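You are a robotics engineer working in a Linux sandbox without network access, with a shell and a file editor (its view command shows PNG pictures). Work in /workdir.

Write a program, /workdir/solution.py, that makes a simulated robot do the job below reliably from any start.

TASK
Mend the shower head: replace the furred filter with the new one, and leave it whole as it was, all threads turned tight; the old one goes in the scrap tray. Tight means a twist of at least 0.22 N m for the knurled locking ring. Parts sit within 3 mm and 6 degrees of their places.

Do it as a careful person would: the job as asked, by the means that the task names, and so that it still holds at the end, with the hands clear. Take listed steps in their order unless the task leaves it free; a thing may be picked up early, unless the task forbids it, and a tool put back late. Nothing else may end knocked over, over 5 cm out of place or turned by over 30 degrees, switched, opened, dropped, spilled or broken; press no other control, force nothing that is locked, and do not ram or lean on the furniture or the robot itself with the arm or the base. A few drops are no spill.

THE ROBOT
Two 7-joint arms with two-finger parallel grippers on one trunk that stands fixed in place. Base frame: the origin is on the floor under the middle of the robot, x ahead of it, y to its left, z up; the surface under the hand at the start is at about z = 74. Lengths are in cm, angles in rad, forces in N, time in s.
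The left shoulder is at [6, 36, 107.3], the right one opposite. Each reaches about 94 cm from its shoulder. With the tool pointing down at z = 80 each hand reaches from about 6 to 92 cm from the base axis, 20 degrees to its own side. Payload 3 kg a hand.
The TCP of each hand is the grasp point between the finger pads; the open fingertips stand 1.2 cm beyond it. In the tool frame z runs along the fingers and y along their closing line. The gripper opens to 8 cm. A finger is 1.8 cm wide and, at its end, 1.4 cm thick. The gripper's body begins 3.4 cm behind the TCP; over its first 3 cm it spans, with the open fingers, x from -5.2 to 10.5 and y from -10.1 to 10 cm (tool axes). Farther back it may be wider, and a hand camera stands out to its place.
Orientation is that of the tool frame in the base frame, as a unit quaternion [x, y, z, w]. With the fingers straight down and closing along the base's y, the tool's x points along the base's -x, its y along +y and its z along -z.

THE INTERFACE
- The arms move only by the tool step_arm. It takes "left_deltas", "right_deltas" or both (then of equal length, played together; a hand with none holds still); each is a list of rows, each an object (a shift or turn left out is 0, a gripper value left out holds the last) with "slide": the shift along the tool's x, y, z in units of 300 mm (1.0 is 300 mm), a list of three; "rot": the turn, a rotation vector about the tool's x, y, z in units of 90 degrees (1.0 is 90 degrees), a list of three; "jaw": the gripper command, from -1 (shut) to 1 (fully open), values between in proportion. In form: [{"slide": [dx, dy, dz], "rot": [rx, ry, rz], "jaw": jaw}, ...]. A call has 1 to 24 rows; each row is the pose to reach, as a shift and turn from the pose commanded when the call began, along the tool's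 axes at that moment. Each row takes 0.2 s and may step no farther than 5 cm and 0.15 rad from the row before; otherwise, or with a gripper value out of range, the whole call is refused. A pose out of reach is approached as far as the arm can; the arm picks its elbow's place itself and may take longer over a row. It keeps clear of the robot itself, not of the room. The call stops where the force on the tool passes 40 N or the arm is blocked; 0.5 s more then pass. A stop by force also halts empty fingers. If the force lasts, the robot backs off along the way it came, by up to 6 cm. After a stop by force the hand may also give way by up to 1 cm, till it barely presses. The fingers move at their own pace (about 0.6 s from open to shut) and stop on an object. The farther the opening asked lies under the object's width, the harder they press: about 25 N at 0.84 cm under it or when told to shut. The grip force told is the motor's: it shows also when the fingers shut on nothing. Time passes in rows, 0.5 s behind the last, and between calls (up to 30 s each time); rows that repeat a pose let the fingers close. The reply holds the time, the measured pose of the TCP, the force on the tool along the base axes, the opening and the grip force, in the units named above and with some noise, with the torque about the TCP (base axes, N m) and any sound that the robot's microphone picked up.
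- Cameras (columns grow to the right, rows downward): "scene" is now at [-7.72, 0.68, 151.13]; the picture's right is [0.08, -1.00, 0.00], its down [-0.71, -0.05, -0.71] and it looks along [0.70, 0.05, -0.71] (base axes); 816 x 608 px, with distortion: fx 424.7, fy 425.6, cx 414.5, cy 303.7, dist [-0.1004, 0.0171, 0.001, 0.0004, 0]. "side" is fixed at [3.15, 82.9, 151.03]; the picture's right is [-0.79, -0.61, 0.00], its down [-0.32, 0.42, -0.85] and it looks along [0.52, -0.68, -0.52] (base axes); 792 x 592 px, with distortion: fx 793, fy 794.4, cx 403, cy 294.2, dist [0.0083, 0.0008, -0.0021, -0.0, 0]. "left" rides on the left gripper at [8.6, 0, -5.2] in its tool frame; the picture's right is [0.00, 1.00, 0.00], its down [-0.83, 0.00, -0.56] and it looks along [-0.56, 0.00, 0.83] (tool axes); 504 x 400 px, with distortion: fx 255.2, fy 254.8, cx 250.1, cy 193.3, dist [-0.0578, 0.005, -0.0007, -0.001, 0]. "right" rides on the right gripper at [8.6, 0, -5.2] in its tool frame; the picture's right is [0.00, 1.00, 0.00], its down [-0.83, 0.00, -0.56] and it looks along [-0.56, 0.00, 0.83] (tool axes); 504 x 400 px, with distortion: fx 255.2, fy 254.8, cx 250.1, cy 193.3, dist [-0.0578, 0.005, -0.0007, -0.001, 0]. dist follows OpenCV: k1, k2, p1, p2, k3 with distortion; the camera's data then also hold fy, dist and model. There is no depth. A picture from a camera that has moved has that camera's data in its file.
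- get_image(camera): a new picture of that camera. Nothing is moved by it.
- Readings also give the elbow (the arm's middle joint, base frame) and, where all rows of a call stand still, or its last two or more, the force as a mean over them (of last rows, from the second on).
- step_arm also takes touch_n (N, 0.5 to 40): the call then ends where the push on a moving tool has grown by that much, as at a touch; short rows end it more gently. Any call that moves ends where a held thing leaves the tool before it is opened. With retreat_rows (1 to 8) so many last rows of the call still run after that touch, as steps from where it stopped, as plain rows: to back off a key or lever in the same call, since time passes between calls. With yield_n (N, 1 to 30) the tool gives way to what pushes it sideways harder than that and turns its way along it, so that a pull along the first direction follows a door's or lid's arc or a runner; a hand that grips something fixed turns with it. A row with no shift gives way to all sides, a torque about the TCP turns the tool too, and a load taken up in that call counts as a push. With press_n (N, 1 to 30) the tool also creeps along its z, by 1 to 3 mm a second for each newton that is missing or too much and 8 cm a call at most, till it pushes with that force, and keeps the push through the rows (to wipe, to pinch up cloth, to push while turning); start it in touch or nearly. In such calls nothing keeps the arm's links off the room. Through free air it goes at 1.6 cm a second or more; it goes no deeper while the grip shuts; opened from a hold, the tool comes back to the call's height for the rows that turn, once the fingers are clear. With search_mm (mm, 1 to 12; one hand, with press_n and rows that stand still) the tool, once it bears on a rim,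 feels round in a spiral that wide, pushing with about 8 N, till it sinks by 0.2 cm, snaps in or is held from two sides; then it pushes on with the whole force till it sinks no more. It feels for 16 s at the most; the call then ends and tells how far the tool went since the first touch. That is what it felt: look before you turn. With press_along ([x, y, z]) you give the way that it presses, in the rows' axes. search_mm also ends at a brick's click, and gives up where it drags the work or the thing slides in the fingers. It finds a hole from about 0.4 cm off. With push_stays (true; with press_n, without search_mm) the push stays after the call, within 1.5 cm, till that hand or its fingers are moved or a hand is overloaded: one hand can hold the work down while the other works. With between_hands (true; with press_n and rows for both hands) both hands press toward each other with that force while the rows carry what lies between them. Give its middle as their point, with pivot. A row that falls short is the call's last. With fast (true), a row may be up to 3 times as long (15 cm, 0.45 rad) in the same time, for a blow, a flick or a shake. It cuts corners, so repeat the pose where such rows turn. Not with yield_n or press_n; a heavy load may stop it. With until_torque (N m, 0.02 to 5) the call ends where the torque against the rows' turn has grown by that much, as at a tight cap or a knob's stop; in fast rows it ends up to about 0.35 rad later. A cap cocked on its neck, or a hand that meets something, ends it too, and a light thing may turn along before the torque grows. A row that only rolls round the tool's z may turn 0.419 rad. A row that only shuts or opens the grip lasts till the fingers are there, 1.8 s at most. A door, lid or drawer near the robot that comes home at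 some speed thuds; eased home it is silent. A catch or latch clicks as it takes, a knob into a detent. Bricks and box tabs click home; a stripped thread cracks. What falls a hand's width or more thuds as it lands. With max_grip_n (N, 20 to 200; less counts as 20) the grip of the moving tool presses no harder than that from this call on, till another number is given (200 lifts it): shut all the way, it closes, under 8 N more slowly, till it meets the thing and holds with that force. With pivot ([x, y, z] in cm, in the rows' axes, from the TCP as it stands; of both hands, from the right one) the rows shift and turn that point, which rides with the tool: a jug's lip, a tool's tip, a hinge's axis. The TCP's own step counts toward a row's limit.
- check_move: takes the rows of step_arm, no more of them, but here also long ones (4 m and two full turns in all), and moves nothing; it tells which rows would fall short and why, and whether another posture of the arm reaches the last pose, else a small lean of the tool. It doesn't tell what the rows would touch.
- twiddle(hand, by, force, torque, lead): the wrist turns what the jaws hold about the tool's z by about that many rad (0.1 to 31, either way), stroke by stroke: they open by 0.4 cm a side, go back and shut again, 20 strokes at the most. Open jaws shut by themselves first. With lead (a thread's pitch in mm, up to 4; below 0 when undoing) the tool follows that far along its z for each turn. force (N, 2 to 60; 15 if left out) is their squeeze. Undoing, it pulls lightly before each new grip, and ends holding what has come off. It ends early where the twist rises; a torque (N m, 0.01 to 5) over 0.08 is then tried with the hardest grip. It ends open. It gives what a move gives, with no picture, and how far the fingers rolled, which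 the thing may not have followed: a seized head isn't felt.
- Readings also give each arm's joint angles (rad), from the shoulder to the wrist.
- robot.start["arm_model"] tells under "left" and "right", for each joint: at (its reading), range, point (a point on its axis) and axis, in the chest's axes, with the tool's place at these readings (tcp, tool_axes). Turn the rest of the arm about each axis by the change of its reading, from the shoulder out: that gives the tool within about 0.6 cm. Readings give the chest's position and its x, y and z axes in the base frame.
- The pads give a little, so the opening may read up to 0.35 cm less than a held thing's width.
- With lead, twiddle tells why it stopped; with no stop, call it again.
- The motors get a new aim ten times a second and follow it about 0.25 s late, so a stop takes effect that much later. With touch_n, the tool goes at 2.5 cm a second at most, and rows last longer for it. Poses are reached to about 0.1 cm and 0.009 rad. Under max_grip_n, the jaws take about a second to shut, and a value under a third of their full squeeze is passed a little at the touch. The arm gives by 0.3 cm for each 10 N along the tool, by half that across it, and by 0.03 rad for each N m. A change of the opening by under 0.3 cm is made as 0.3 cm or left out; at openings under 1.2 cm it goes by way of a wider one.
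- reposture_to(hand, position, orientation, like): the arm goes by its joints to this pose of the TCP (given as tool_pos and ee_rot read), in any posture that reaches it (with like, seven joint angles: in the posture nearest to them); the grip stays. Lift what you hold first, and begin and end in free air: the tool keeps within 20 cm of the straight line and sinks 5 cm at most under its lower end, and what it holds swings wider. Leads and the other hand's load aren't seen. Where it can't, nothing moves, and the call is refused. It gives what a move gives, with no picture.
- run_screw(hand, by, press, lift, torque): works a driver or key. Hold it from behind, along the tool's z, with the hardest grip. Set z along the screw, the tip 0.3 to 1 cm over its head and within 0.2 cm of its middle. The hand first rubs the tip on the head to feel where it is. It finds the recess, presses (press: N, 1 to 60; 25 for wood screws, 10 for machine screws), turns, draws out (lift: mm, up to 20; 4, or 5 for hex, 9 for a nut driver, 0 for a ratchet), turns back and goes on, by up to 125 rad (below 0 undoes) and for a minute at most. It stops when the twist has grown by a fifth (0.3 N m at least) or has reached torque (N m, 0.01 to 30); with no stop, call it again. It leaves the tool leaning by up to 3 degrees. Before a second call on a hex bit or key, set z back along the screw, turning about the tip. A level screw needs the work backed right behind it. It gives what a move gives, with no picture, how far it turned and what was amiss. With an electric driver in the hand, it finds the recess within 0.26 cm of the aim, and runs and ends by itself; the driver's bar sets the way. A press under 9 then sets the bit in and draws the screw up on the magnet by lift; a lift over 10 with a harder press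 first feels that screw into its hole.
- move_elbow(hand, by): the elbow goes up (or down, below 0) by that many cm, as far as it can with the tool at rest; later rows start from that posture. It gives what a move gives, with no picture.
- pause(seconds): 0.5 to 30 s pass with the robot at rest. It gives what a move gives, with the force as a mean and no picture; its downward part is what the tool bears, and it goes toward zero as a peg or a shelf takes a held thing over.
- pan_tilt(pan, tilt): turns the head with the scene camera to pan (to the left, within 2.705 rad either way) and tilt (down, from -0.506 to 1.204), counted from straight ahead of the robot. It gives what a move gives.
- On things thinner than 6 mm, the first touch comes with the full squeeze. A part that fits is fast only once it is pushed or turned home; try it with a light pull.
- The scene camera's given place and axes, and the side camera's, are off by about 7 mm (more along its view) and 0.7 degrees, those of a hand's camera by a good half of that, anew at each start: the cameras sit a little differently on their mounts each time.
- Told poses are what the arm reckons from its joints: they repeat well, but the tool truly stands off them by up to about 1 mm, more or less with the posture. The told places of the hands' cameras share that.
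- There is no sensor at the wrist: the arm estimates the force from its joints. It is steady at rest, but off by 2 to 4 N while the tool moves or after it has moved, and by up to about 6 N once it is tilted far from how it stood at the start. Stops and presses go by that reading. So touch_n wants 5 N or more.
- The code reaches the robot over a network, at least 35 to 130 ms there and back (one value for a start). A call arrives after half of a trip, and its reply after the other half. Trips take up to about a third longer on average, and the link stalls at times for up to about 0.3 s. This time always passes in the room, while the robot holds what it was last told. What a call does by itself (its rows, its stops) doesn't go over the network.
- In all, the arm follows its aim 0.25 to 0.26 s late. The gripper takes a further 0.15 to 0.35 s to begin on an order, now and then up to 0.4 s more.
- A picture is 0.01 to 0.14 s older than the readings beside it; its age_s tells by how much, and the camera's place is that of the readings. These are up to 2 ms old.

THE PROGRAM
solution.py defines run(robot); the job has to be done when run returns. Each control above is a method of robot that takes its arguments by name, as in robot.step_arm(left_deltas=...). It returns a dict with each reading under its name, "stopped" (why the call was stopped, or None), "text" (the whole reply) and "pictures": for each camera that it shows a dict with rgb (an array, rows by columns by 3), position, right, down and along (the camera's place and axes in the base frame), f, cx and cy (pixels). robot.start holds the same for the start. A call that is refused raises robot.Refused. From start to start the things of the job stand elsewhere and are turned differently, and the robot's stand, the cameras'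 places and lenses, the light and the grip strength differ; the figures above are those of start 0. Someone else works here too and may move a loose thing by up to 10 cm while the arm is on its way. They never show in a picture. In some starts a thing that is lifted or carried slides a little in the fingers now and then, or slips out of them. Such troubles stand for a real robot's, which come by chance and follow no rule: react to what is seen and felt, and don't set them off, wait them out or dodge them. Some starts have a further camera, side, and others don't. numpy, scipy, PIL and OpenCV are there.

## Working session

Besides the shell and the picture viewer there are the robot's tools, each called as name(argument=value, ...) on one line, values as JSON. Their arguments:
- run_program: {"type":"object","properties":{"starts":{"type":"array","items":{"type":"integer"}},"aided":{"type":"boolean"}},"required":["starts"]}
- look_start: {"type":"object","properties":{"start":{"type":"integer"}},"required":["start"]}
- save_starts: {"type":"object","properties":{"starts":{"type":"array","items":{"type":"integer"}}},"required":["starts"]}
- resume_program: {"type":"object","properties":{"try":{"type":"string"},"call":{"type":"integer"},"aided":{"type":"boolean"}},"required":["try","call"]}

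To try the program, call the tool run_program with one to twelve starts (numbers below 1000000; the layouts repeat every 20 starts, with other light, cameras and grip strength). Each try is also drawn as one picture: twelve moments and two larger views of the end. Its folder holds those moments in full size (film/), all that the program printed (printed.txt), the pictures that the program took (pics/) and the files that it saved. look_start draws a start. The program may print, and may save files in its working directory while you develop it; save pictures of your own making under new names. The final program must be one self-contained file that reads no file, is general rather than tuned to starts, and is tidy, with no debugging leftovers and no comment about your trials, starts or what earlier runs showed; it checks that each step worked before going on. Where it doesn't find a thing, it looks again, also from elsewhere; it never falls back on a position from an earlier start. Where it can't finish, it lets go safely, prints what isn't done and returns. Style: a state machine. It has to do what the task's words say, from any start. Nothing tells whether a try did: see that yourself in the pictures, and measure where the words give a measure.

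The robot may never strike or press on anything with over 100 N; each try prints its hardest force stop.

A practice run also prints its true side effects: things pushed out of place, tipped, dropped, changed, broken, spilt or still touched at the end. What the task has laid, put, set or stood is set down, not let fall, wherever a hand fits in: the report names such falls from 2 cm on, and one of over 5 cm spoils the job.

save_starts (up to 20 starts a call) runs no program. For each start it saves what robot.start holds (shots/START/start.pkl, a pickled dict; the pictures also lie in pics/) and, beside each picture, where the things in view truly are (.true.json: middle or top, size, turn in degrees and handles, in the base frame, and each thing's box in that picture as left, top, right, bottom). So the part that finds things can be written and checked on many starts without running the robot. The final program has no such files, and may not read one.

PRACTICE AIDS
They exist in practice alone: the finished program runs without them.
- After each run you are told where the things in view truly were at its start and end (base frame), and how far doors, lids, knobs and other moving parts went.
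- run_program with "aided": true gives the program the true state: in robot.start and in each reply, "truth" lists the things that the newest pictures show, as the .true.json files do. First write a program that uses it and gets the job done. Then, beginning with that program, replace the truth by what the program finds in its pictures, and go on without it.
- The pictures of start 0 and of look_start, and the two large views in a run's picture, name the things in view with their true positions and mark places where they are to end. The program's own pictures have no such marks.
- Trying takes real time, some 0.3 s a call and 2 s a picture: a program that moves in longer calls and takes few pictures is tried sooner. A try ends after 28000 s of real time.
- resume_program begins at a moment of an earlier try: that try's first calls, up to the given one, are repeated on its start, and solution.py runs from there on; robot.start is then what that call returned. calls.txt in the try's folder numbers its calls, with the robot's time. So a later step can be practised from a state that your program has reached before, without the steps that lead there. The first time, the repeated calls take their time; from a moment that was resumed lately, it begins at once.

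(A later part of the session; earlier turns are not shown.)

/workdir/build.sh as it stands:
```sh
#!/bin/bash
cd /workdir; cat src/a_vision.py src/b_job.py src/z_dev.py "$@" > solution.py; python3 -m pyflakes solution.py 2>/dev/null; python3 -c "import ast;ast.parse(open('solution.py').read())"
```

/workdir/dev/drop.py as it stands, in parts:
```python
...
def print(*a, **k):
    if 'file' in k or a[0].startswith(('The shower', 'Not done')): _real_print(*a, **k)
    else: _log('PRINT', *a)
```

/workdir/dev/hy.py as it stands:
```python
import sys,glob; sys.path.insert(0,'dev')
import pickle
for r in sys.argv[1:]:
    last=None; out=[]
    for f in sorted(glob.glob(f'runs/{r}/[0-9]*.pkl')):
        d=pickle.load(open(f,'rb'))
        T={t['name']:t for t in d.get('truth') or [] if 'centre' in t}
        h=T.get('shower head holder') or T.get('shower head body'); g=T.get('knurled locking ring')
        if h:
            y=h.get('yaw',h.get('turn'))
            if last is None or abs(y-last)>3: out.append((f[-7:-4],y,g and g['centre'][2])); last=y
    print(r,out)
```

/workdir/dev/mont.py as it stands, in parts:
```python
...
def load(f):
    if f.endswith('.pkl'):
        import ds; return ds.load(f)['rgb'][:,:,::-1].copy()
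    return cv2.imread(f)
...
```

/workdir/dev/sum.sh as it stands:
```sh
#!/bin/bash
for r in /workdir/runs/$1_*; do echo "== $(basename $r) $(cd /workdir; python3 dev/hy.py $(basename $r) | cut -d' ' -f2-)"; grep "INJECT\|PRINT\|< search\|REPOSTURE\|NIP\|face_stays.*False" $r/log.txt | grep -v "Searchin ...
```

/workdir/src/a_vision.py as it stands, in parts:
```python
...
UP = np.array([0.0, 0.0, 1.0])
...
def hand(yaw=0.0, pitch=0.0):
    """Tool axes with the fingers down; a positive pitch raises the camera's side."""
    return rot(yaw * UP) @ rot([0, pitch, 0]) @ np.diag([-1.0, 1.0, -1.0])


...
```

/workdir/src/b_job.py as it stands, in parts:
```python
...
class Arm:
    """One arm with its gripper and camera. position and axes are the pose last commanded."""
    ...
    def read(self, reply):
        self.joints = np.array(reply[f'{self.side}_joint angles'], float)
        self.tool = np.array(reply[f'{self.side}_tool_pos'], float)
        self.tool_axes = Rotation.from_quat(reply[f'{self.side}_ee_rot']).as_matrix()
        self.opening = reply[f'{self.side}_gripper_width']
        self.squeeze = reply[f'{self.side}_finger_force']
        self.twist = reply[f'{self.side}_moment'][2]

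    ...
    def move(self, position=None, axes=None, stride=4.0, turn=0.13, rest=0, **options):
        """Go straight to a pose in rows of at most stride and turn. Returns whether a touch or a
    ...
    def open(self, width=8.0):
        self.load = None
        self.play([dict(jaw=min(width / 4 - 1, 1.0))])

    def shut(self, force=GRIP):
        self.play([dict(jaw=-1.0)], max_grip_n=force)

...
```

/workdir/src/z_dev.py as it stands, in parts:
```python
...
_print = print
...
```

```bash
cd /workdir; dev/sum.sh 038 | cut -c1-220 | head -120
```

```text
== 038_start48 [('001', -120.0, 81.9), ('023', -113.0, 83.5), ('024', -108.0, 83.5), ('025', -102.0, 83.4), ('026', -96.0, 83.5)]
 110 DROP locking ring;
 135 = face_stays left -> False
 142 = face_stays left -> False
 149 = face_stays left -> False
 156 = face_stays left -> False
 163 = face_stays left -> False
 170 = face_stays left -> False
 176 = face_stays left -> False
 184 = face_stays left -> False
 191 = face_stays left -> False
 198 = face_stays left -> False
 204 = face_stays left -> False
 220  the left hand met something on its way down.
 227  the left hand met something on its way down.
 475  the locking ring is nowhere to be seen.
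 725  the locking ring is nowhere to be seen.
 990  the locking ring is nowhere to be seen.
1018 PRINT Not done: set the locking ring aside; set the spray face aside; put the furred filter in the scrap tray; fit the new filter; fit the spray 
== 038_start49 [('001', -107.0, 81.9), ('024', -103.0, 83.6)]
 114 DROP locking ring;
 139 = face_stays left -> False
 147 = face_stays left -> False
 155 = face_stays left -> False
 163 = face_stays left -> False
 170 = face_stays left -> False
 178 = face_stays left -> False
 185 = face_stays left -> False
 193 = face_stays left -> False
 200 = face_stays left -> False
 208 = face_stays left -> False
 216 = face_stays left -> False
 224 = face_stays left -> False
 227  the ring does not come free.
 239 = face_stays left -> False
 248 = face_stays left -> False
 255 = face_stays left -> False
 263 = face_stays left -> False
 270 = face_stays left -> False
 278 = face_stays left -> False
 285 = face_stays left -> False 323 DROP spray face; 374 DROP furred filter; 425 DROP new filter; 475 DROP spray face;
 523  the spray face does not go into its seat. 587 DROP locking ring;
 717 NIP 0.6 turn 0.15
 731 PRINT The shower head is mended.
== 038_start50 [('001', -65.0, 81.9)]
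 118 DROP locking ring;
 146 = face_stays left -> False
 153 = face_stays left -> False
 162 = face_stays left -> False
 170 = face_stays left -> False
 178 = face_stays left -> False
 186 = face_stays left -> False
 193 = face_stays left -> False
 201 = face_stays left -> False
 210 = face_stays left -> False
 218 = face_stays left -> False
 226 = face_stays left -> False
 234 = face_stays left -> False
 238  the ring does not come free.
 250 = face_stays left -> False
 258 = face_stays left -> False
 266 = face_stays left -> False 307 DROP spray face; 360 DROP furred filter;
 376  the furred filter left the fingers. 427 DROP new filter; 480 DROP spray face; 535 DROP locking ring;
 666 NIP 0.51 turn 0.09
 679 PRINT The shower head is mended.
== 038_start51 [('001', -102.0, 81.9), ('027', -98.0, 83.5), ('058', -94.0, 83.4), ('070', -85.0, 83.5), ('071', -78.0, 83.6), ('072', -74.0, 83.5), ('079', -70.0, 83.5)]
 121 DROP locking ring;
 148 = face_stays left -> False
 156 = face_stays left -> False
 164 = face_stays left -> False
 170 = face_stays left -> False
 178 = face_stays left -> False
 185 = face_stays left -> False
 193 = face_stays left -> False
 200 = face_stays left -> False
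 208 = face_stays left -> False
 215 = face_stays left -> False
 222 = face_stays left -> False
 229 = face_stays left -> False
 233  the ring does not come free.
 245 = face_stays left -> False
 253 = face_stays left -> False
 262 = face_stays left -> False
 269 = face_stays left -> False
 277 = face_stays left -> False
 285 = face_stays left -> False
 293 = face_stays left -> False
 301 = face_stays left -> False
 308 = face_stays left -> False
 316 = face_stays left -> False
 323 = face_stays left -> False
 331 = face_stays left -> False
 335  the ring does not come free.
 347 = face_stays left -> False
 355 = face_stays left -> False
 362 = face_stays left -> False
 370 = face_stays left -> False
 378 = face_stays left -> False
 386 = face_stays left -> False
 394 = face_stays left -> False
 402 = face_stays left -> False
 410 = face_stays left -> False
 417 = face_stays left -> False
 424 = face_stays left -> False
 432 = face_stays left -> False
 435  the ring does not come free.
 448 = face_stays left -> False
 455 = face_stays left -> False
 464 = face_stays left -> False
 472 = face_stays left -> False
 480 = face_stays left -> False
 487 = face_stays left -> False
 496 = face_stays left -> False
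 503 = face_stays left -> False
 511 = face_stays left -> False
 519 = face_stays left -> False
 527 = face_stays left -> False
 535 = face_stays left -> False
 538  the ring does not come free.
 550 = face_stays left -> False
```

```bash
cd /workdir && for s in 48 53; do echo == $s; awk '$1>=100 && $1<=165' runs/038_start$s/log.txt | grep -v "find_nozzles\|< find_head\|> find_head" | sed 's/  */ /g' | cut -c1-210 | head -48; done
```

```text
== 48
 104.2 #62 . left {'max_grip_n': 30} [56.81, -13.43, 83.02] F [-0.6, -2.1, -1.2] M [0.38, -0.07, 0.11] w 5.65 30.7 
 109.0 #63 . left {'until_torque': 0.42} [56.82, -13.37, 83.16] F [0.2, -2.3, -1.2] M [0.35, 0.2, 0.01] w 5.65 30.5 
 110.1 #65 pic 14 left body [56.9, -13.3, 79.2] t0 | new [59.8, 13.7, 75.8] t0 | face [56.8, -13.3, 83.7] t0 | ring [56.7, -13.4, 83.6] t0
 110.1 #65 = face_stays left -> True
 110.1 #65 < unscrew -> State.REMOVE_RING
 110.1 #65 > remove_ring 
 110.1 #65 > put_down left
 110.1 #65 INJECT DROP ('locking ring', False)
 112.2 #66 ! put_down the locking ring left the fingers
 112.2 #66 ! remove_ring the locking ring left the fingers
 112.2 #66 PRINT While trying to set the locking ring aside: the locking ring left the fingers.
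 112.2 #66 > let_go 
 115.0 #69 < let_go -> None
 115.0 #69 > remove_ring 
 115.0 #69 > locate locking ring
 115.0 #69 > find_standing locking ring [ 56.83 -13.37 87.95]
 115.7 #70 > reach_ring left 0.00
 118.4 #73 pic 15 left body [56.8, -13.4, 79.2] t0 | new [59.8, 13.7, 75.8] t0 | face [56.8, -13.3, 83.7] t0 | ring [56.8, -13.4, 82.5] t0
 122.0 #74 . left {'touch_n': 10} [56.76, -13.31, 83.05] F [-0.7, -0.5, 0.2] M [0.23, 0.17, 0.14] w 8.0 0.0 
 122.0 #75 pic 16 left body [56.8, -13.4, 79.2] t0 | new [59.8, 13.7, 75.8] t0 | face [56.8, -13.3, 83.7] t0 | ring [56.8, -13.4, 82.5] t0
 122.0 #75 < reach_ring -> 82.47
 122.0 #75 < find_standing -> Pose([ 56.77 -13.31 82.47] lean 0 head 0 s 1.00)
 122.0 #75 < locate -> Pose([ 56.77 -13.31 82.47] lean 0 head 0 s 1.00)
 122.0 #75 < remove_ring -> State.UNSCREW
 122.0 #75 > unscrew 
 122.0 #75 > reach_ring left -1.70
 128.1 #79 pic 17 left body [56.8, -13.4, 79.2] t0 | new [59.8, 13.7, 75.8] t0 | face [56.8, -13.3, 83.7] t0 | ring [56.8, -13.4, 82.5] t0
 131.7 #80 . left {'touch_n': 10} [56.71, -13.27, 83.04] F [-0.4, -1.8, 0.3] M [0.22, 0.15, 0.15] w 8.0 0.0 
 131.7 #81 pic 18 left body [56.8, -13.4, 79.2] t0 | new [59.8, 13.7, 75.8] t0 | face [56.8, -13.3, 83.7] t0 | ring [56.8, -13.4, 82.5] t0
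 131.7 #81 < reach_ring -> 82.52
 134.5 #82 . left {'max_grip_n': 60} [56.73, -13.26, 83.07] F [-0.8, -1.4, -0.1] M [0.16, 0.09, 0.07] w 5.73 34.3 
 135.7 #84 pic 19 left body [56.8, -13.4, 80.1] t1 | new [59.8, 13.7, 75.8] t0 | face [56.6, -13.4, 84.6] t1 | ring [56.7, -13.4, 83.4] t1
 135.7 #84 = face_stays left -> False
 140.3 #88 . left {'max_grip_n': 30} [56.78, -13.3, 83.08] F [-1.5, -0.5, 0.9] M [0.24, -0.04, -0.01] w 5.73 29.5 
 141.4 #89 . left {'until_torque': 0.42} [56.82, -13.31, 83.08] F [-0.2, 0.4, -0.9] M [0.23, 0.1, 0.06] w 5.73 30.6 stopped in row 3 (left hand): the torque grew by the amount asked; the commanded pose is now t
 142.5 #91 pic 20 left body [56.8, -13.3, 80.1] t0 | new [59.8, 13.7, 75.8] t0 | face [56.7, -13.3, 84.6] t0 | ring [56.8, -13.3, 83.4] t0
 142.5 #91 = face_stays left -> False
 147.4 #95 . left {'max_grip_n': 30} [56.73, -13.34, 83.14] F [-0.1, -0.4, 2.8] M [0.19, 0.14, 0.07] w 5.71 30.1 
 148.4 #96 . left {'until_torque': 0.42} [56.81, -13.28, 83.11] F [0.2, -2.0, -0.5] M [0.41, -0.01, 0.12] w 5.73 30.9 stopped in row 3 (left hand): the torque grew by the amount asked; the commanded pose is now
 149.5 #98 pic 21 left body [56.8, -13.3, 80.0] t0 | new [59.8, 13.7, 75.8] t0 | face [56.8, -13.3, 84.5] t0 | ring [56.8, -13.3, 83.3] t0
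 149.5 #98 = face_stays left -> False
 154.6 #102 . left {'max_grip_n': 30} [56.67, -13.3, 83.07] F [0.4, -1.2, -0.8] M [0.26, 0.1, 0.16] w 5.71 29.5 
 155.6 #103 . left {'until_torque': 0.42} [56.75, -13.34, 83.0] F [-0.9, -2.6, 0.2] M [0.08, 0.14, 0.05] w 5.73 30.4 stopped in row 3 (left hand): the torque grew by the amount asked; the commanded pose is now 
 156.7 #105 pic 22 left body [56.7, -13.2, 80.3] t0 | new [59.8, 13.7, 75.8] t0 | face [56.6, -13.2, 84.8] t0 | ring [56.7, -13.2, 83.7] t0
 156.7 #105 = face_stays left -> False
 161.2 #109 . left {'max_grip_n': 30} [56.76, -13.25, 83.04] F [0.4, -1.8, -0.9] M [0.29, 0.3, 0.1] w 5.67 30.5 
 162.2 #110 . left {'until_torque': 0.42} [56.77, -13.25, 83.01] F [0.7, -0.1, -0.6] M [0.23, 0.21, 0.29] w 5.71 31.6 stopped in row 3 (left hand): the torque grew by the amount asked; the commanded pose is now
 163.3 #112 pic 23 left body [56.7, -13.3, 80.2] t0 | new [59.8, 13.7, 75.8] t0 | face [56.6, -13.3, 84.7] t0 | ring [56.7, -13.3, 83.5] t0
== 53
 100.9 #58 . left {'max_grip_n': 30} [53.32, -6.91, 83.01] F [0.5, 0.4, 3.4] M [-0.1, 0.02, -0.02] w 5.59 26.1 
 103.2 #59 . left {'until_torque': 0.42} [53.29, -6.97, 83.08] F [1.0, -4.4, 3.6] M [-0.06, 0.0, -0.05] w 5.59 26.2 
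 108.1 #62 . left {'max_grip_n': 30} [53.33, -6.84, 83.02] F [1.1, 1.3, 0.6] M [-0.09, -0.02, 0.01] w 5.63 26.2 
 112.2 #63 . left {'until_torque': 0.42} [53.34, -6.86, 83.17] F [1.1, 0.2, 0.7] M [-0.14, -0.01, 0.08] w 5.61 25.5 
 113.4 #65 pic 14 left body [53.2, -6.9, 79.2] t0 | new [60.6, 18.7, 75.8] t0 | face [53.3, -6.8, 83.7] t0 | ring [53.4, -6.7, 83.5] t1
 113.4 #65 = face_stays left -> True
 113.4 #65 < unscrew -> State.REMOVE_RING
 113.4 #65 > remove_ring 
 113.4 #65 > put_down left
 113.4 #65 INJECT DROP ('locking ring', False)
 115.7 #66 ! put_down the locking ring left the fingers
 115.7 #66 ! remove_ring the locking ring left the fingers
 115.7 #66 PRINT While trying to set the locking ring aside: the locking ring left the fingers.
 115.7 #66 > let_go 
 119.0 #69 < let_go -> None
 119.0 #69 > remove_ring 
 119.0 #69 > locate locking ring
 119.0 #69 > find_standing locking ring [53.33 -6.85 87.95]
 119.8 #70 > reach_ring left 0.00
 122.5 #73 pic 15 left body [53.3, -6.9, 79.2] t0 | new [60.6, 18.7, 75.8] t0 | face [53.3, -6.8, 83.7] t0 | ring [53.3, -6.9, 82.5] t0
 126.2 #74 . left {'touch_n': 10} [53.36, -6.84, 83.06] F [-0.4, 0.9, 0.9] M [-0.23, -0.09, 0.06] w 8.0 0.1 
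 126.2 #75 pic 16 left body [53.3, -6.9, 79.2] t0 | new [60.6, 18.7, 75.8] t0 | face [53.3, -6.8, 83.7] t0 | ring [53.3, -6.9, 82.5] t0
 126.2 #75 < reach_ring -> 82.50
 126.2 #75 < find_standing -> Pose([53.36 -6.81 82.5 ] lean 0 head 0 s 1.00)
 126.2 #75 < locate -> Pose([53.36 -6.81 82.5 ] lean 0 head 0 s 1.00)
 126.2 #75 < remove_ring -> State.UNSCREW
 126.2 #75 > unscrew 
 126.2 #75 > reach_ring left -1.70
 132.7 #79 pic 17 left body [53.3, -6.9, 79.2] t0 | new [60.6, 18.7, 75.8] t0 | face [53.3, -6.8, 83.7] t0 | ring [53.3, -6.9, 82.5] t0
 136.3 #80 . left {'touch_n': 10} [53.28, -6.95, 83.09] F [0.8, -1.0, 1.0] M [0.12, -0.05, 0.06] w 8.0 0.0 
 136.3 #81 pic 18 left body [53.3, -6.9, 79.2] t0 | new [60.6, 18.7, 75.8] t0 | face [53.3, -6.8, 83.7] t0 | ring [53.3, -6.9, 82.5] t0
 136.3 #81 < reach_ring -> 82.54
 139.1 #82 . left {'max_grip_n': 60} [53.28, -6.94, 83.09] F [0.9, -0.8, 1.1] M [0.12, -0.01, 0.04] w 5.63 26.1 
 140.2 #84 pic 19 left body [53.3, -6.9, 80.1] t0 | new [60.6, 18.7, 75.8] t0 | face [53.4, -6.8, 84.6] t0 | ring [53.3, -6.9, 83.5] t0
 140.2 #84 = face_stays left -> False
 145.4 #88 . left {'max_grip_n': 30} [53.33, -6.91, 83.09] F [0.7, -0.5, 0.7] M [0.05, -0.01, 0.09] w 5.63 25.9 
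 146.4 #89 . left {'until_torque': 0.42} [53.33, -6.87, 83.06] F [1.5, 1.3, 1.7] M [-0.01, -0.03, 0.02] w 5.71 26.1 stopped in row 3 (left hand): the torque grew by the amount asked; the commanded pose is now t
 147.6 #91 pic 20 left body [53.3, -6.9, 80.2] t0 | new [60.6, 18.7, 75.8] t0 | face [53.4, -6.9, 84.7] t0 | ring [53.3, -6.9, 83.5] t0
 147.6 #91 = face_stays left -> False
 152.9 #95 . left {'max_grip_n': 30} [53.34, -6.9, 83.09] F [1.1, -2.2, 0.2] M [0.24, 0.08, -0.02] w 5.59 26.2 
 153.9 #96 . left {'until_torque': 0.42} [53.33, -6.9, 83.05] F [1.0, 0.0, 0.1] M [0.1, -0.05, -0.03] w 5.63 26.0 stopped in row 3 (left hand): the torque grew by the amount asked; the commanded pose is now the
 155.1 #98 pic 21 left body [53.3, -6.9, 80.2] t0 | new [60.6, 18.7, 75.8] t0 | face [53.3, -6.8, 84.7] t0 | ring [53.3, -6.8, 83.5] t0
 155.1 #98 = face_stays left -> False
 160.4 #102 . left {'max_grip_n': 30} [53.38, -6.87, 83.14] F [-0.1, 0.1, 0.0] M [-0.02, -0.1, -0.04] w 5.65 25.8 
 161.6 #103 . left {'until_torque': 0.42} [53.33, -6.87, 83.08] F [0.6, -0.9, 0.9] M [0.07, -0.07, -0.05] w 5.63 25.2 stopped in row 3 (left hand): the torque grew by the amount asked; the commanded pose is now
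 162.7 #105 pic 22 left body [53.3, -6.9, 80.2] t0 | new [60.6, 18.7, 75.8] t0 | face [53.3, -6.9, 84.7] t0 | ring [53.3, -6.9, 83.5] t0
 162.7 #105 = face_stays left -> False
```

```bash
cd /workdir && cat runs/035_start43/printed.txt | cut -c1-600; echo; cat runs/036_start43/printed.txt | cut -c1-300; echo; awk '$1>=105 && $1<=165' runs/034_start43/log.txt | grep -v "find_nozzles\|< find_head\|> find_head" | sed 's/  */ /g' | cut -c1-210 | head -40; for s in 49 50; do echo == $s; grep "until_torque\|face_stays\|pic " runs/038_start$s/log.txt | awk '$1>=130 && $1<=300' | sed 's/  */ /g; s/new \[[^|]*| //' | cut -c1-150 | tail -14; done
```

```text
start z 83.1 yaw -1.70 Fz 1.3 Mz 0.05 [('holder', 75.8, -97.0), ('face', 83.7, -102.0), ('ring', 82.5, -9.0)]
lift 0.2 z 83.16 yaw -1.70 Fz -0.9 Mz 0.05 [('holder', 75.8, -97.0), ('face', 83.8, -102.0), ('ring', 82.6, -9.0)]
lift 0.5 z 83.54 yaw -1.70 Fz -2.0 Mz 0.04 [('holder', 75.8, -97.0), ('face', 84.1, -102.0), ('ring', 82.9, -9.0)]
lift 1.0 z 84.13 yaw -1.70 Fz -2.9 Mz 0.03 [('holder', 75.8, -97.0), ('face', 84.7, -102.0), ('ring', 83.5, -9.0)]
down z 83.13 yaw -1.69 Fz -1.9 Mz 0.03 [('holder', 75.8, -97.0), ('face', 83.7, -102.0), ('ring', 82.5, -9.0)]
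turn z 83.15 yaw -1.55 Fz -0.7 Mz -0.28 [('holder', 75.8, -97.0), ('face', 83.7, -98.0), ('ring', 82.6, -3.0)]
turn z 83.15 yaw -1.39 Fz 0.8 Mz -0.02 [('holder', 75.8, -97.0), ('face', 83.7, -98.0), ('ring', 82.6, -3.0)]
turn z 83.16 yaw -1.26 Fz -0.2 Mz -0.6 [('holder', 75.8, -93.0), ('face', 83.7, -94.0), ('ring', 82.5, 1.0)]
turn z 83.16 yaw -1.11 Fz -0.2 Mz -0.56 [('holder', 75.8, -89.0), ('face', 83.7, -90.0), ('ring', 82.5, 5.0)]
turn z 83.16 yaw -0.96 Fz -1.0 Mz -0.48 [('holder', 75.8, -84.0), ('face', 83.7, -85.0), ('ring', 82.5, 10.0)]
turn z 83.16 yaw -0.79 Fz -1.1 Mz -0.3 [('holder', 75.8, -80.0), ('face', 83.7, -81.0), ('ring', 82.6, 13.0)]
turn z 83.16 yaw -0.64 Fz -0.8 Mz -0.29 [('holder', 75.8, -77.0), ('face', 83.7, -79.0), ('ring', 82.6, 16.0)]
turn z 83.19 yaw -0.49 Fz 2.2 Mz -0.3 [('holder', 75.8, -74.0), ('face', 83.7, -75.0), ('ring', 82.6, 20.0)]

0.25 0: Fz -3.0 Mz 0.02 h 75.8 -97 b 79.3 -96 f 83.8 -102 r 82.7 -9
0.25 0.1: Fz -1.9 Mz -0.05 h 75.8 -97 b 79.4 -93 f 83.9 -99 r 82.7 -4
0.25 0.2: Fz -0.5 Mz 0.05 h 75.8 -97 b 79.2 -94 f 83.7 -99 r 82.8 -2
0.25 0.3: Fz 0.3 Mz -0.01 h 75.8 -97 b 79.2 -96 f 83.7 -92 r 82.7 4
0.25 0.5: Fz 0.1 Mz 0.12 h 75.8 -97 b 79.2 -96 f 83.7 -92 r 82.8 15
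0.25 0.7: Fz 0.4 Mz 0.15 h 75.8 -97 b 79.2 -97 f 83.7 -95 r 82.7 27
0.25 1.0: Fz 0.6 Mz 0.08 h 75.8 -97 b 79.2 -97 f 83.7 -102 r 82.7 45
0.25 1.3: Fz -1.1 Mz 0.16 h 75.8 -97 b 79.2 -97 f 83.7 -93 r 82.7 62
1.0 1.3: Fz -0.4 Mz 0.12 h 75.8 -97 b 79.2 -97 f 83.7 -93 r 83.5 62

 107.3 #62 . left {'max_grip_n': 30} [63.69, -4.28, 82.97] F [-0.6, 0.5, 0.7] M [0.09, -0.08, 0.21] w 5.75 23.7 
 112.6 #65 pic 14 left body [63.7, -4.2, 79.2] t0 | new [62.6, 16.6, 75.8] t0 | face [63.8, -4.2, 83.7] t0 | ring [63.7, -4.2, 82.5] t0
 112.6 #65 = face_stays left -> True
 112.6 #65 < unscrew -> State.REMOVE_RING
 112.6 #65 > remove_ring 
 112.6 #65 > put_down left
 112.6 #65 INJECT DROP ('locking ring', False)
 115.1 #66 ! put_down the locking ring left the fingers
 115.1 #66 ! remove_ring the locking ring left the fingers
 115.1 #66 PRINT While trying to set the locking ring aside: the locking ring left the fingers.
 115.1 #66 > let_go 
 116.9 #68 < let_go -> None
 116.9 #68 > remove_ring 
 116.9 #68 > locate locking ring
 116.9 #68 > find_standing locking ring [63.64 -4.34 89.35]
 117.6 #69 > reach_ring left 0.00
 120.4 #72 pic 15 left body [63.7, -4.2, 79.2] t0 | new [62.6, 16.6, 75.8] t0 | face [63.7, -4.3, 83.7] t0 | ring [63.7, -4.2, 82.5] t0
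 124.0 #73 . left {'touch_n': 10} [63.68, -4.32, 83.08] F [-0.9, 0.0, 1.3] M [0.04, -0.01, 0.23] w 7.98 0.0 
 124.0 #74 pic 16 left body [63.7, -4.2, 79.2] t0 | new [62.6, 16.6, 75.8] t0 | face [63.7, -4.3, 83.7] t0 | ring [63.7, -4.2, 82.5] t0
 124.0 #74 < reach_ring -> 82.54
 124.0 #74 < find_standing -> Pose([63.65 -4.37 82.54] lean 0 head 0 s 1.00)
 124.0 #74 < locate -> Pose([63.65 -4.37 82.54] lean 0 head 0 s 1.00)
 124.0 #74 < remove_ring -> State.UNSCREW
 124.0 #74 > unscrew 
 124.0 #74 > reach_ring left -1.70
 130.5 #78 pic 17 left body [63.7, -4.2, 79.2] t0 | new [62.6, 16.6, 75.8] t0 | face [63.7, -4.3, 83.7] t0 | ring [63.7, -4.2, 82.5] t0
 134.2 #79 . left {'touch_n': 10} [63.61, -4.42, 83.09] F [-0.3, 1.6, 0.8] M [0.01, 0.0, 0.04] w 7.98 0.0 
 134.2 #80 pic 18 left body [63.7, -4.2, 79.2] t0 | new [62.6, 16.6, 75.8] t0 | face [63.7, -4.3, 83.7] t0 | ring [63.7, -4.2, 82.5] t0
 134.2 #80 < reach_ring -> 82.53
 137.0 #81 . left {'max_grip_n': 60} [63.61, -4.41, 83.11] F [-0.1, 1.4, 1.4] M [0.04, 0.01, 0.05] w 5.75 23.4 
 142.2 #84 pic 19 left body [63.3, -4.7, 79.2] t0 | new [62.6, 16.6, 75.8] t0 | face [63.4, -4.6, 83.7] t0 | ring [63.3, -4.7, 83.5] t0
 142.2 #84 = face_stays left -> False
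 148.8 #88 . left {'max_grip_n': 30} [63.59, -4.42, 83.03] F [0.7, 0.6, 0.0] M [-0.01, 0.1, 0.19] w 5.75 24.1 
 153.9 #91 pic 20 left body [63.8, -4.5, 79.2] t1 | new [62.6, 16.6, 75.8] t0 | face [63.7, -4.3, 83.7] t1 | ring [63.7, -4.2, 83.6] t0
 153.9 #91 = face_stays left -> True
 153.9 #91 < unscrew -> State.REMOVE_RING
 153.9 #91 > remove_ring 
 153.9 #91 > put_down left
 155.6 #93 = choose -> Grasp([47.9 0.96 75.45] z [ 0. 0. -1.] y [0. 1. 0.])
 163.3 #95 . left {'touch_n': 12} [47.88, 0.95, 77.51] F [-1.5, 0.8, -0.6] M [-0.17, -0.16, 0.22] w 5.56 19.7 
== 49
 263.3 #195 pic 36 left body [66.0, -3.0, 80.2] t1 | face [66.1, -2.9, 84.7] t1 | ring [66.1, -3.0, 83.5] t0
 263.3 #195 = face_stays left -> False
 269.4 #200 . left {'until_torque': 0.42} [66.04, -3.0, 83.06] F [-0.6, 2.6, 0.4] M [-0.15, -0.14, -0.11] w 5.74 24.7 stopped in row 2 (left hand): th
 270.7 #202 pic 37 left body [66.1, -3.0, 80.1] t1 | face [66.2, -2.9, 84.6] t1 | ring [66.1, -3.0, 83.5] t1
 270.7 #202 = face_stays left -> False
 277.2 #207 . left {'until_torque': 0.42} [66.01, -2.99, 83.06] F [0.0, -0.2, 1.0] M [0.03, 0.01, -0.03] w 5.63 21.0 stopped in row 4 (left hand): the
 278.4 #209 pic 38 left body [66.0, -2.9, 80.1] t1 | face [66.1, -2.9, 84.6] t1 | ring [66.1, -2.9, 83.4] t1
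 278.4 #209 = face_stays left -> False
 284.5 #214 . left {'until_torque': 0.42} [66.05, -2.88, 83.0] F [-0.2, 2.9, 0.4] M [-0.02, 0.0, 0.04] w 5.74 23.9 stopped in row 3 (left hand): the t
 285.7 #216 pic 39 left body [66.0, -3.0, 80.2] t1 | face [66.1, -3.1, 84.7] t1 | ring [66.0, -3.1, 83.5] t1
 285.7 #216 = face_stays left -> False
 292.4 #221 . left {'until_torque': 0.42} [66.01, -3.0, 83.09] F [-0.3, -1.0, -0.7] M [-0.03, -0.01, 0.0] w 5.6 20.5 stopped in row 4 (left hand): the
 293.6 #223 pic 40 left body [66.0, -3.0, 79.2] t0 | face [66.0, -2.9, 83.7] t0 | ring [66.1, -2.8, 83.5] t1
 293.6 #223 = face_stays left -> True
== 50
 246.6 #172 pic 32 left body [62.9, 4.9, 79.2] t0 | face [62.9, 5.0, 83.7] t0 | ring [62.9, 4.9, 82.5] t0
 250.7 #175 pic 33 left body [62.9, 4.9, 80.2] t0 | face [62.9, 5.0, 84.7] t0 | ring [62.9, 5.0, 83.5] t0
 250.7 #175 = face_stays left -> False
 257.6 #180 . left {'until_torque': 0.42} [62.86, 4.93, 83.03] F [-0.4, -0.8, 0.9] M [-0.11, 0.14, 0.0] w 5.62 17.9 stopped in row 3 (left hand): the 
 258.8 #182 pic 34 left body [62.9, 5.0, 80.1] t0 | face [63.0, 5.0, 84.6] t0 | ring [63.0, 5.0, 83.5] t0
 258.8 #182 = face_stays left -> False
 265.7 #187 . left {'until_torque': 0.42} [62.91, 4.89, 83.06] F [-1.2, 1.4, 0.4] M [-0.1, 0.02, -0.09] w 5.63 18.7 stopped in row 3 (left hand): the 
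 266.9 #189 pic 35 left body [62.9, 4.9, 80.2] t0 | face [62.9, 5.0, 84.7] t0 | ring [62.9, 5.0, 83.5] t0
 266.9 #189 = face_stays left -> False
 273.7 #194 . left {'until_torque': 0.42} [62.88, 4.94, 83.05] F [-1.3, -0.6, 0.1] M [-0.05, -0.1, -0.07] w 5.6 17.3 stopped in row 3 (left hand): the
 275.1 #196 pic 36 left body [62.9, 4.9, 79.2] t0 | face [63.0, 4.9, 83.7] t0 | ring [63.0, 4.9, 83.5] t0
 275.1 #196 = face_stays left -> True
 294.4 #207 pic 37 left body [62.9, 4.9, 79.2] t0 | face [63.0, 4.9, 83.7] t0 | ring [46.2, 6.7, 74.8] t0
 297.7 #210 pic 38 left body [62.9, 4.9, 79.2] t0 | face [63.0, 4.9, 83.7] t0 | ring [46.2, 6.7, 74.8] t0
```

```bash
cd /workdir && python3 - <<'E'
import pickle,glob
for r,a,b in (('038_start49',13,42),('038_start50',13,38),('038_start48',13,32)):
  print(r)
  for n in range(a,b):
    d=pickle.load(open(f'/workdir/runs/{r}/{n:03d}.pkl','rb'))
    T={t['name'].split()[-1]:t for t in d['truth'] or [] if 'centre' in t}
    if 'ring' in T and 'body' in T: print(' ',n,'body',T['body']['centre'][2],T['body']['yaw'],'ring',T['ring']['centre'][2],T['ring']['yaw'],'rel',(T['ring']['yaw']-T['body']['yaw']+180)%360-180, 'dz', round(T['ring']['centre'][2]-T['body']['centre'][2],1))
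print(T['ring'])
E
```

```text
038_start49
  13 body 79.2 -107.0 ring 81.9 -107.0 rel 0.0 dz 2.7
  14 body 79.2 -106.0 ring 83.6 -20.0 rel 86.0 dz 4.4
  15 body 79.2 -107.0 ring 82.5 -11.0 rel 96.0 dz 3.3
  16 body 79.2 -107.0 ring 82.5 -11.0 rel 96.0 dz 3.3
  17 body 79.2 -107.0 ring 82.5 -11.0 rel 96.0 dz 3.3
  18 body 79.2 -107.0 ring 82.5 -11.0 rel 96.0 dz 3.3
  19 body 80.2 -107.0 ring 83.5 -11.0 rel 96.0 dz 3.3
  20 body 80.1 -105.0 ring 83.4 -7.0 rel 98.0 dz 3.3
  21 body 80.1 -104.0 ring 83.5 -6.0 rel 98.0 dz 3.4
  22 body 80.3 -105.0 ring 83.7 -7.0 rel 98.0 dz 3.4
  23 body 80.2 -107.0 ring 83.5 -9.0 rel 98.0 dz 3.3
  24 body 80.3 -101.0 ring 83.6 -3.0 rel 98.0 dz 3.3
  25 body 80.1 -105.0 ring 83.4 -10.0 rel 95.0 dz 3.3
  26 body 80.2 -102.0 ring 83.5 -3.0 rel 99.0 dz 3.3
  27 body 80.3 -103.0 ring 83.6 -8.0 rel 95.0 dz 3.3
  28 body 80.1 -106.0 ring 83.4 -8.0 rel 98.0 dz 3.3
  29 body 80.1 -101.0 ring 83.4 -3.0 rel 98.0 dz 3.3
  30 body 80.2 -101.0 ring 83.5 -3.0 rel 98.0 dz 3.3
  31 body 79.2 -101.0 ring 82.5 -3.0 rel 98.0 dz 3.3
  32 body 79.2 -101.0 ring 82.5 -3.0 rel 98.0 dz 3.3
  33 body 80.2 -101.0 ring 83.5 -3.0 rel 98.0 dz 3.3
  34 body 80.1 -101.0 ring 83.4 -3.0 rel 98.0 dz 3.3
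  35 body 80.1 -101.0 ring 83.4 -6.0 rel 95.0 dz 3.3
  36 body 80.2 -97.0 ring 83.5 1.0 rel 98.0 dz 3.3
  37 body 80.1 -101.0 ring 83.5 -5.0 rel 96.0 dz 3.4
  38 body 80.1 -98.0 ring 83.4 0.0 rel 98.0 dz 3.3
  39 body 80.2 -103.0 ring 83.5 -4.0 rel 99.0 dz 3.3
  40 body 79.2 -98.0 ring 83.5 3.0 rel 101.0 dz 4.3
  41 body 79.2 -98.0 ring 74.8 74.0 rel 172.0 dz -4.4
038_start50
  13 body 79.2 -65.0 ring 81.9 -65.0 rel 0.0 dz 2.7
  14 body 79.2 -62.0 ring 83.5 22.0 rel 84.0 dz 4.3
  15 body 79.2 -62.0 ring 82.5 22.0 rel 84.0 dz 3.3
  16 body 79.2 -62.0 ring 82.5 22.0 rel 84.0 dz 3.3
  17 body 79.2 -62.0 ring 82.5 22.0 rel 84.0 dz 3.3
  18 body 79.2 -62.0 ring 82.5 22.0 rel 84.0 dz 3.3
  19 body 80.2 -63.0 ring 83.5 21.0 rel 84.0 dz 3.3
  20 body 80.1 -66.0 ring 83.4 19.0 rel 85.0 dz 3.3
  21 body 80.2 -64.0 ring 83.5 22.0 rel 86.0 dz 3.3
  22 body 80.1 -62.0 ring 83.4 24.0 rel 86.0 dz 3.3
  23 body 80.1 -62.0 ring 83.4 25.0 rel 87.0 dz 3.3
  24 body 80.1 -67.0 ring 83.5 19.0 rel 86.0 dz 3.4
  25 body 80.1 -65.0 ring 83.4 21.0 rel 86.0 dz 3.3
  26 body 80.1 -66.0 ring 83.5 19.0 rel 85.0 dz 3.4
  27 body 80.2 -66.0 ring 83.5 19.0 rel 85.0 dz 3.3
  28 body 80.2 -64.0 ring 83.5 22.0 rel 86.0 dz 3.3
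  29 body 80.2 -62.0 ring 83.5 25.0 rel 87.0 dz 3.3
  30 body 80.2 -62.0 ring 83.5 24.0 rel 86.0 dz 3.3
  31 body 79.2 -62.0 ring 82.5 24.0 rel 86.0 dz 3.3
  32 body 79.2 -62.0 ring 82.5 24.0 rel 86.0 dz 3.3
  33 body 80.2 -62.0 ring 83.5 24.0 rel 86.0 dz 3.3
  34 body 80.1 -62.0 ring 83.5 24.0 rel 86.0 dz 3.4
  35 body 80.2 -62.0 ring 83.5 24.0 rel 86.0 dz 3.3
  36 body 79.2 -62.0 ring 83.5 26.0 rel 88.0 dz 4.3
  37 body 79.2 -62.0 ring 74.8 104.0 rel 166.0 dz -4.4
038_start48
  13 body 79.2 -120.0 ring 81.9 -120.0 rel 0.0 dz 2.7
  14 body 79.2 -119.0 ring 83.6 -31.0 rel 88.0 dz 4.4
  15 body 79.2 -120.0 ring 82.5 -34.0 rel 86.0 dz 3.3
  16 body 79.2 -120.0 ring 82.5 -34.0 rel 86.0 dz 3.3
  17 body 79.2 -120.0 ring 82.5 -34.0 rel 86.0 dz 3.3
  18 body 79.2 -120.0 ring 82.5 -34.0 rel 86.0 dz 3.3
  19 body 80.1 -120.0 ring 83.4 -33.0 rel 87.0 dz 3.3
  20 body 80.1 -120.0 ring 83.4 -32.0 rel 88.0 dz 3.3
  21 body 80.0 -119.0 ring 83.3 -31.0 rel 88.0 dz 3.3
  22 body 80.3 -117.0 ring 83.7 -28.0 rel 89.0 dz 3.4
  23 body 80.2 -115.0 ring 83.5 -26.0 rel 89.0 dz 3.3
  24 body 80.2 -108.0 ring 83.5 -20.0 rel 88.0 dz 3.3
  25 body 80.1 -103.0 ring 83.4 -15.0 rel 88.0 dz 3.3
  26 body 80.2 -98.0 ring 83.5 -10.0 rel 88.0 dz 3.3
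  27 body 80.3 -96.0 ring 83.6 -8.0 rel 88.0 dz 3.3
  28 body 80.1 -92.0 ring 83.4 -3.0 rel 89.0 dz 3.3
  29 body 80.1 -97.0 ring 83.4 -9.0 rel 88.0 dz 3.3
  30 body 80.2 -96.0 ring 83.5 -9.0 rel 87.0 dz 3.3
  31 body 77.4 -8.0 ring 80.7 79.0 rel 87.0 dz 3.3
{'name': 'knurled locking ring', 'centre': [43.1, -3.4, 80.7], 'size': [5.8, 5.8, 1.7], 'yaw': 79.0, 'tilt': 0, 'foot_top_z': [79.9, 81.6]}
```

```bash
cd /workdir && cat > dev/y3.py <<'E'
def run(robot):
    arm = Arm(robot, 'left'); p = arm.position.copy(); y = arm.yaw
    def show(tag):
        r = robot.pause(seconds=0.5); arm.read(r)
        T = {t['name'].split()[-1]: t for t in robot.get_image(camera='left')['truth'] if 'centre' in t}
        _print(tag, 'z', arm.tool[2], 'Fz', r['left_ft_force'][2], 'Mz', arm.twist, *[f"{k[0]} {T[k]['centre'][2]} {T[k]['yaw']:.0f}" for k in ('holder', 'body', 'ring') if k in T])
    EXP(arm, p, y, show, robot)
E
cat > dev/y4.py <<'E'
def EXP(arm, p, y, show, robot):
    arm.open(7.2); arm.move(p, hand(-0.3), turn=0.4); arm.shut(30); show('grip')
    arm.move(p - 0.04 * UP, hand(-1.7), turn=0.15); show('in')
    for yy in (-1.0, -0.5, -0.35, -0.2, -0.1, 0.0, 0.2, 0.5):
        s = arm.move(p, hand(yy), turn=0.05, until_torque=0.42); show(f'{yy} {s}')
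    arm.move(p + UP, stride=0.4); show('lift')
E
./build.sh dev/y3.py dev/y4.py
```

```text
(no output)
```

resume_program(try="038_start48", call=82, aided=true)

```text
start 48: the program ran to its end; ended at 170 s after 35 calls; force stops 0; side effects: shower ring is still touched; picture: runs/039_start48/film.png
truly, at the start (base frame, cm): shower head holder middle [56.8, -13.3, 75.8], turned -120.0 degrees; shower head body middle [56.8, -13.3, 79.2], turned -120.0 degrees; new filter middle [59.8, 13.7, 75.8], turned -77.0 degrees; spray face middle [56.8, -13.3, 83.7], turned -120.0 degrees; knurled locking ring middle [56.8, -13.3, 81.9], turned -120.0 degrees; scrap tray top [60.4, -36.7, 74.4], turned -97.0 degrees; spares tray middle [59.8, 13.7, 74.6], turned -77.0 degrees; scrap tray middle [60.4, -36.7, 75.2], turned -97.0 degrees; shower head leaflet middle [87.6, -9.2, 87.3], turned -91.0 degrees
truly, at the end (base frame, cm): shower head holder middle [56.8, -13.3, 75.8], turned -120.0 degrees; shower head body middle [56.8, -13.3, 79.2], turned -117.0 degrees; new filter middle [59.8, 13.7, 75.8], turned -77.0 degrees; spray face middle [56.8, -13.3, 83.7], turned -117.0 degrees; knurled locking ring middle [56.8, -13.3, 83.7], turned 13.0 degrees; scrap tray top [60.4, -36.7, 74.4], turned -97.0 degrees; scrap tray middle [60.4, -36.7, 75.2], turned -97.0 degrees; spares tray middle [59.8, 13.7, 74.6], turned -77.0 degrees; shower head leaflet middle [87.6, -9.2, 87.3], turned -91.0 degrees; guest towel middle [64.4, -63.5, 76.4], its own corners [[52.7, -59.5, 74.7], [54.3, -69.9, 74.7], [75.1, -69.9, 76.5], [76.9, -57.5, 78.9]], 26% lying open; laundry tub middle [64.5, -63.7, 77.2], turned -90.0 degrees
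grip z 83.02 Fz 0.1 Mz -0.13 h 75.8 -120 b 79.2 -119 r 82.5 -33
in z 82.97 Fz -0.4 Mz 0.19 h 75.8 -120 b 79.2 -123 r 82.5 -114
-1.0 False z 83.0 Fz -0.5 Mz 0.11 h 75.8 -120 b 79.2 -117 r 82.5 -74
-0.5 False z 83.01 Fz -1.5 Mz 0.02 h 75.8 -120 b 79.2 -117 r 82.5 -45
-0.35 False z 83.02 Fz -1.4 Mz -0.03 h 75.8 -120 b 79.2 -116 r 82.5 -37
-0.2 False z 83.01 Fz 0.1 Mz 0.13 h 75.8 -120 b 79.2 -117 r 82.5 -28
-0.1 False z 83.01 Fz -1.0 Mz 0.07 h 75.8 -120 b 79.2 -117 r 82.5 -22
0.0 False z 83.01 Fz 0.1 Mz -0.02 h 75.8 -120 b 79.2 -117 r 82.5 -16
0.2 False z 83.02 Fz -0.8 Mz 0.06 h 75.8 -120 b 79.2 -117 r 82.5 -5
0.5 False z 83.02 Fz -2.3 Mz 0.18 h 75.8 -120 b 79.2 -117 r 82.5 13
lift z 84.16 Fz -1.6 Mz -0.01 h 75.8 -120 b 79.2 -117 r 83.7 13
```

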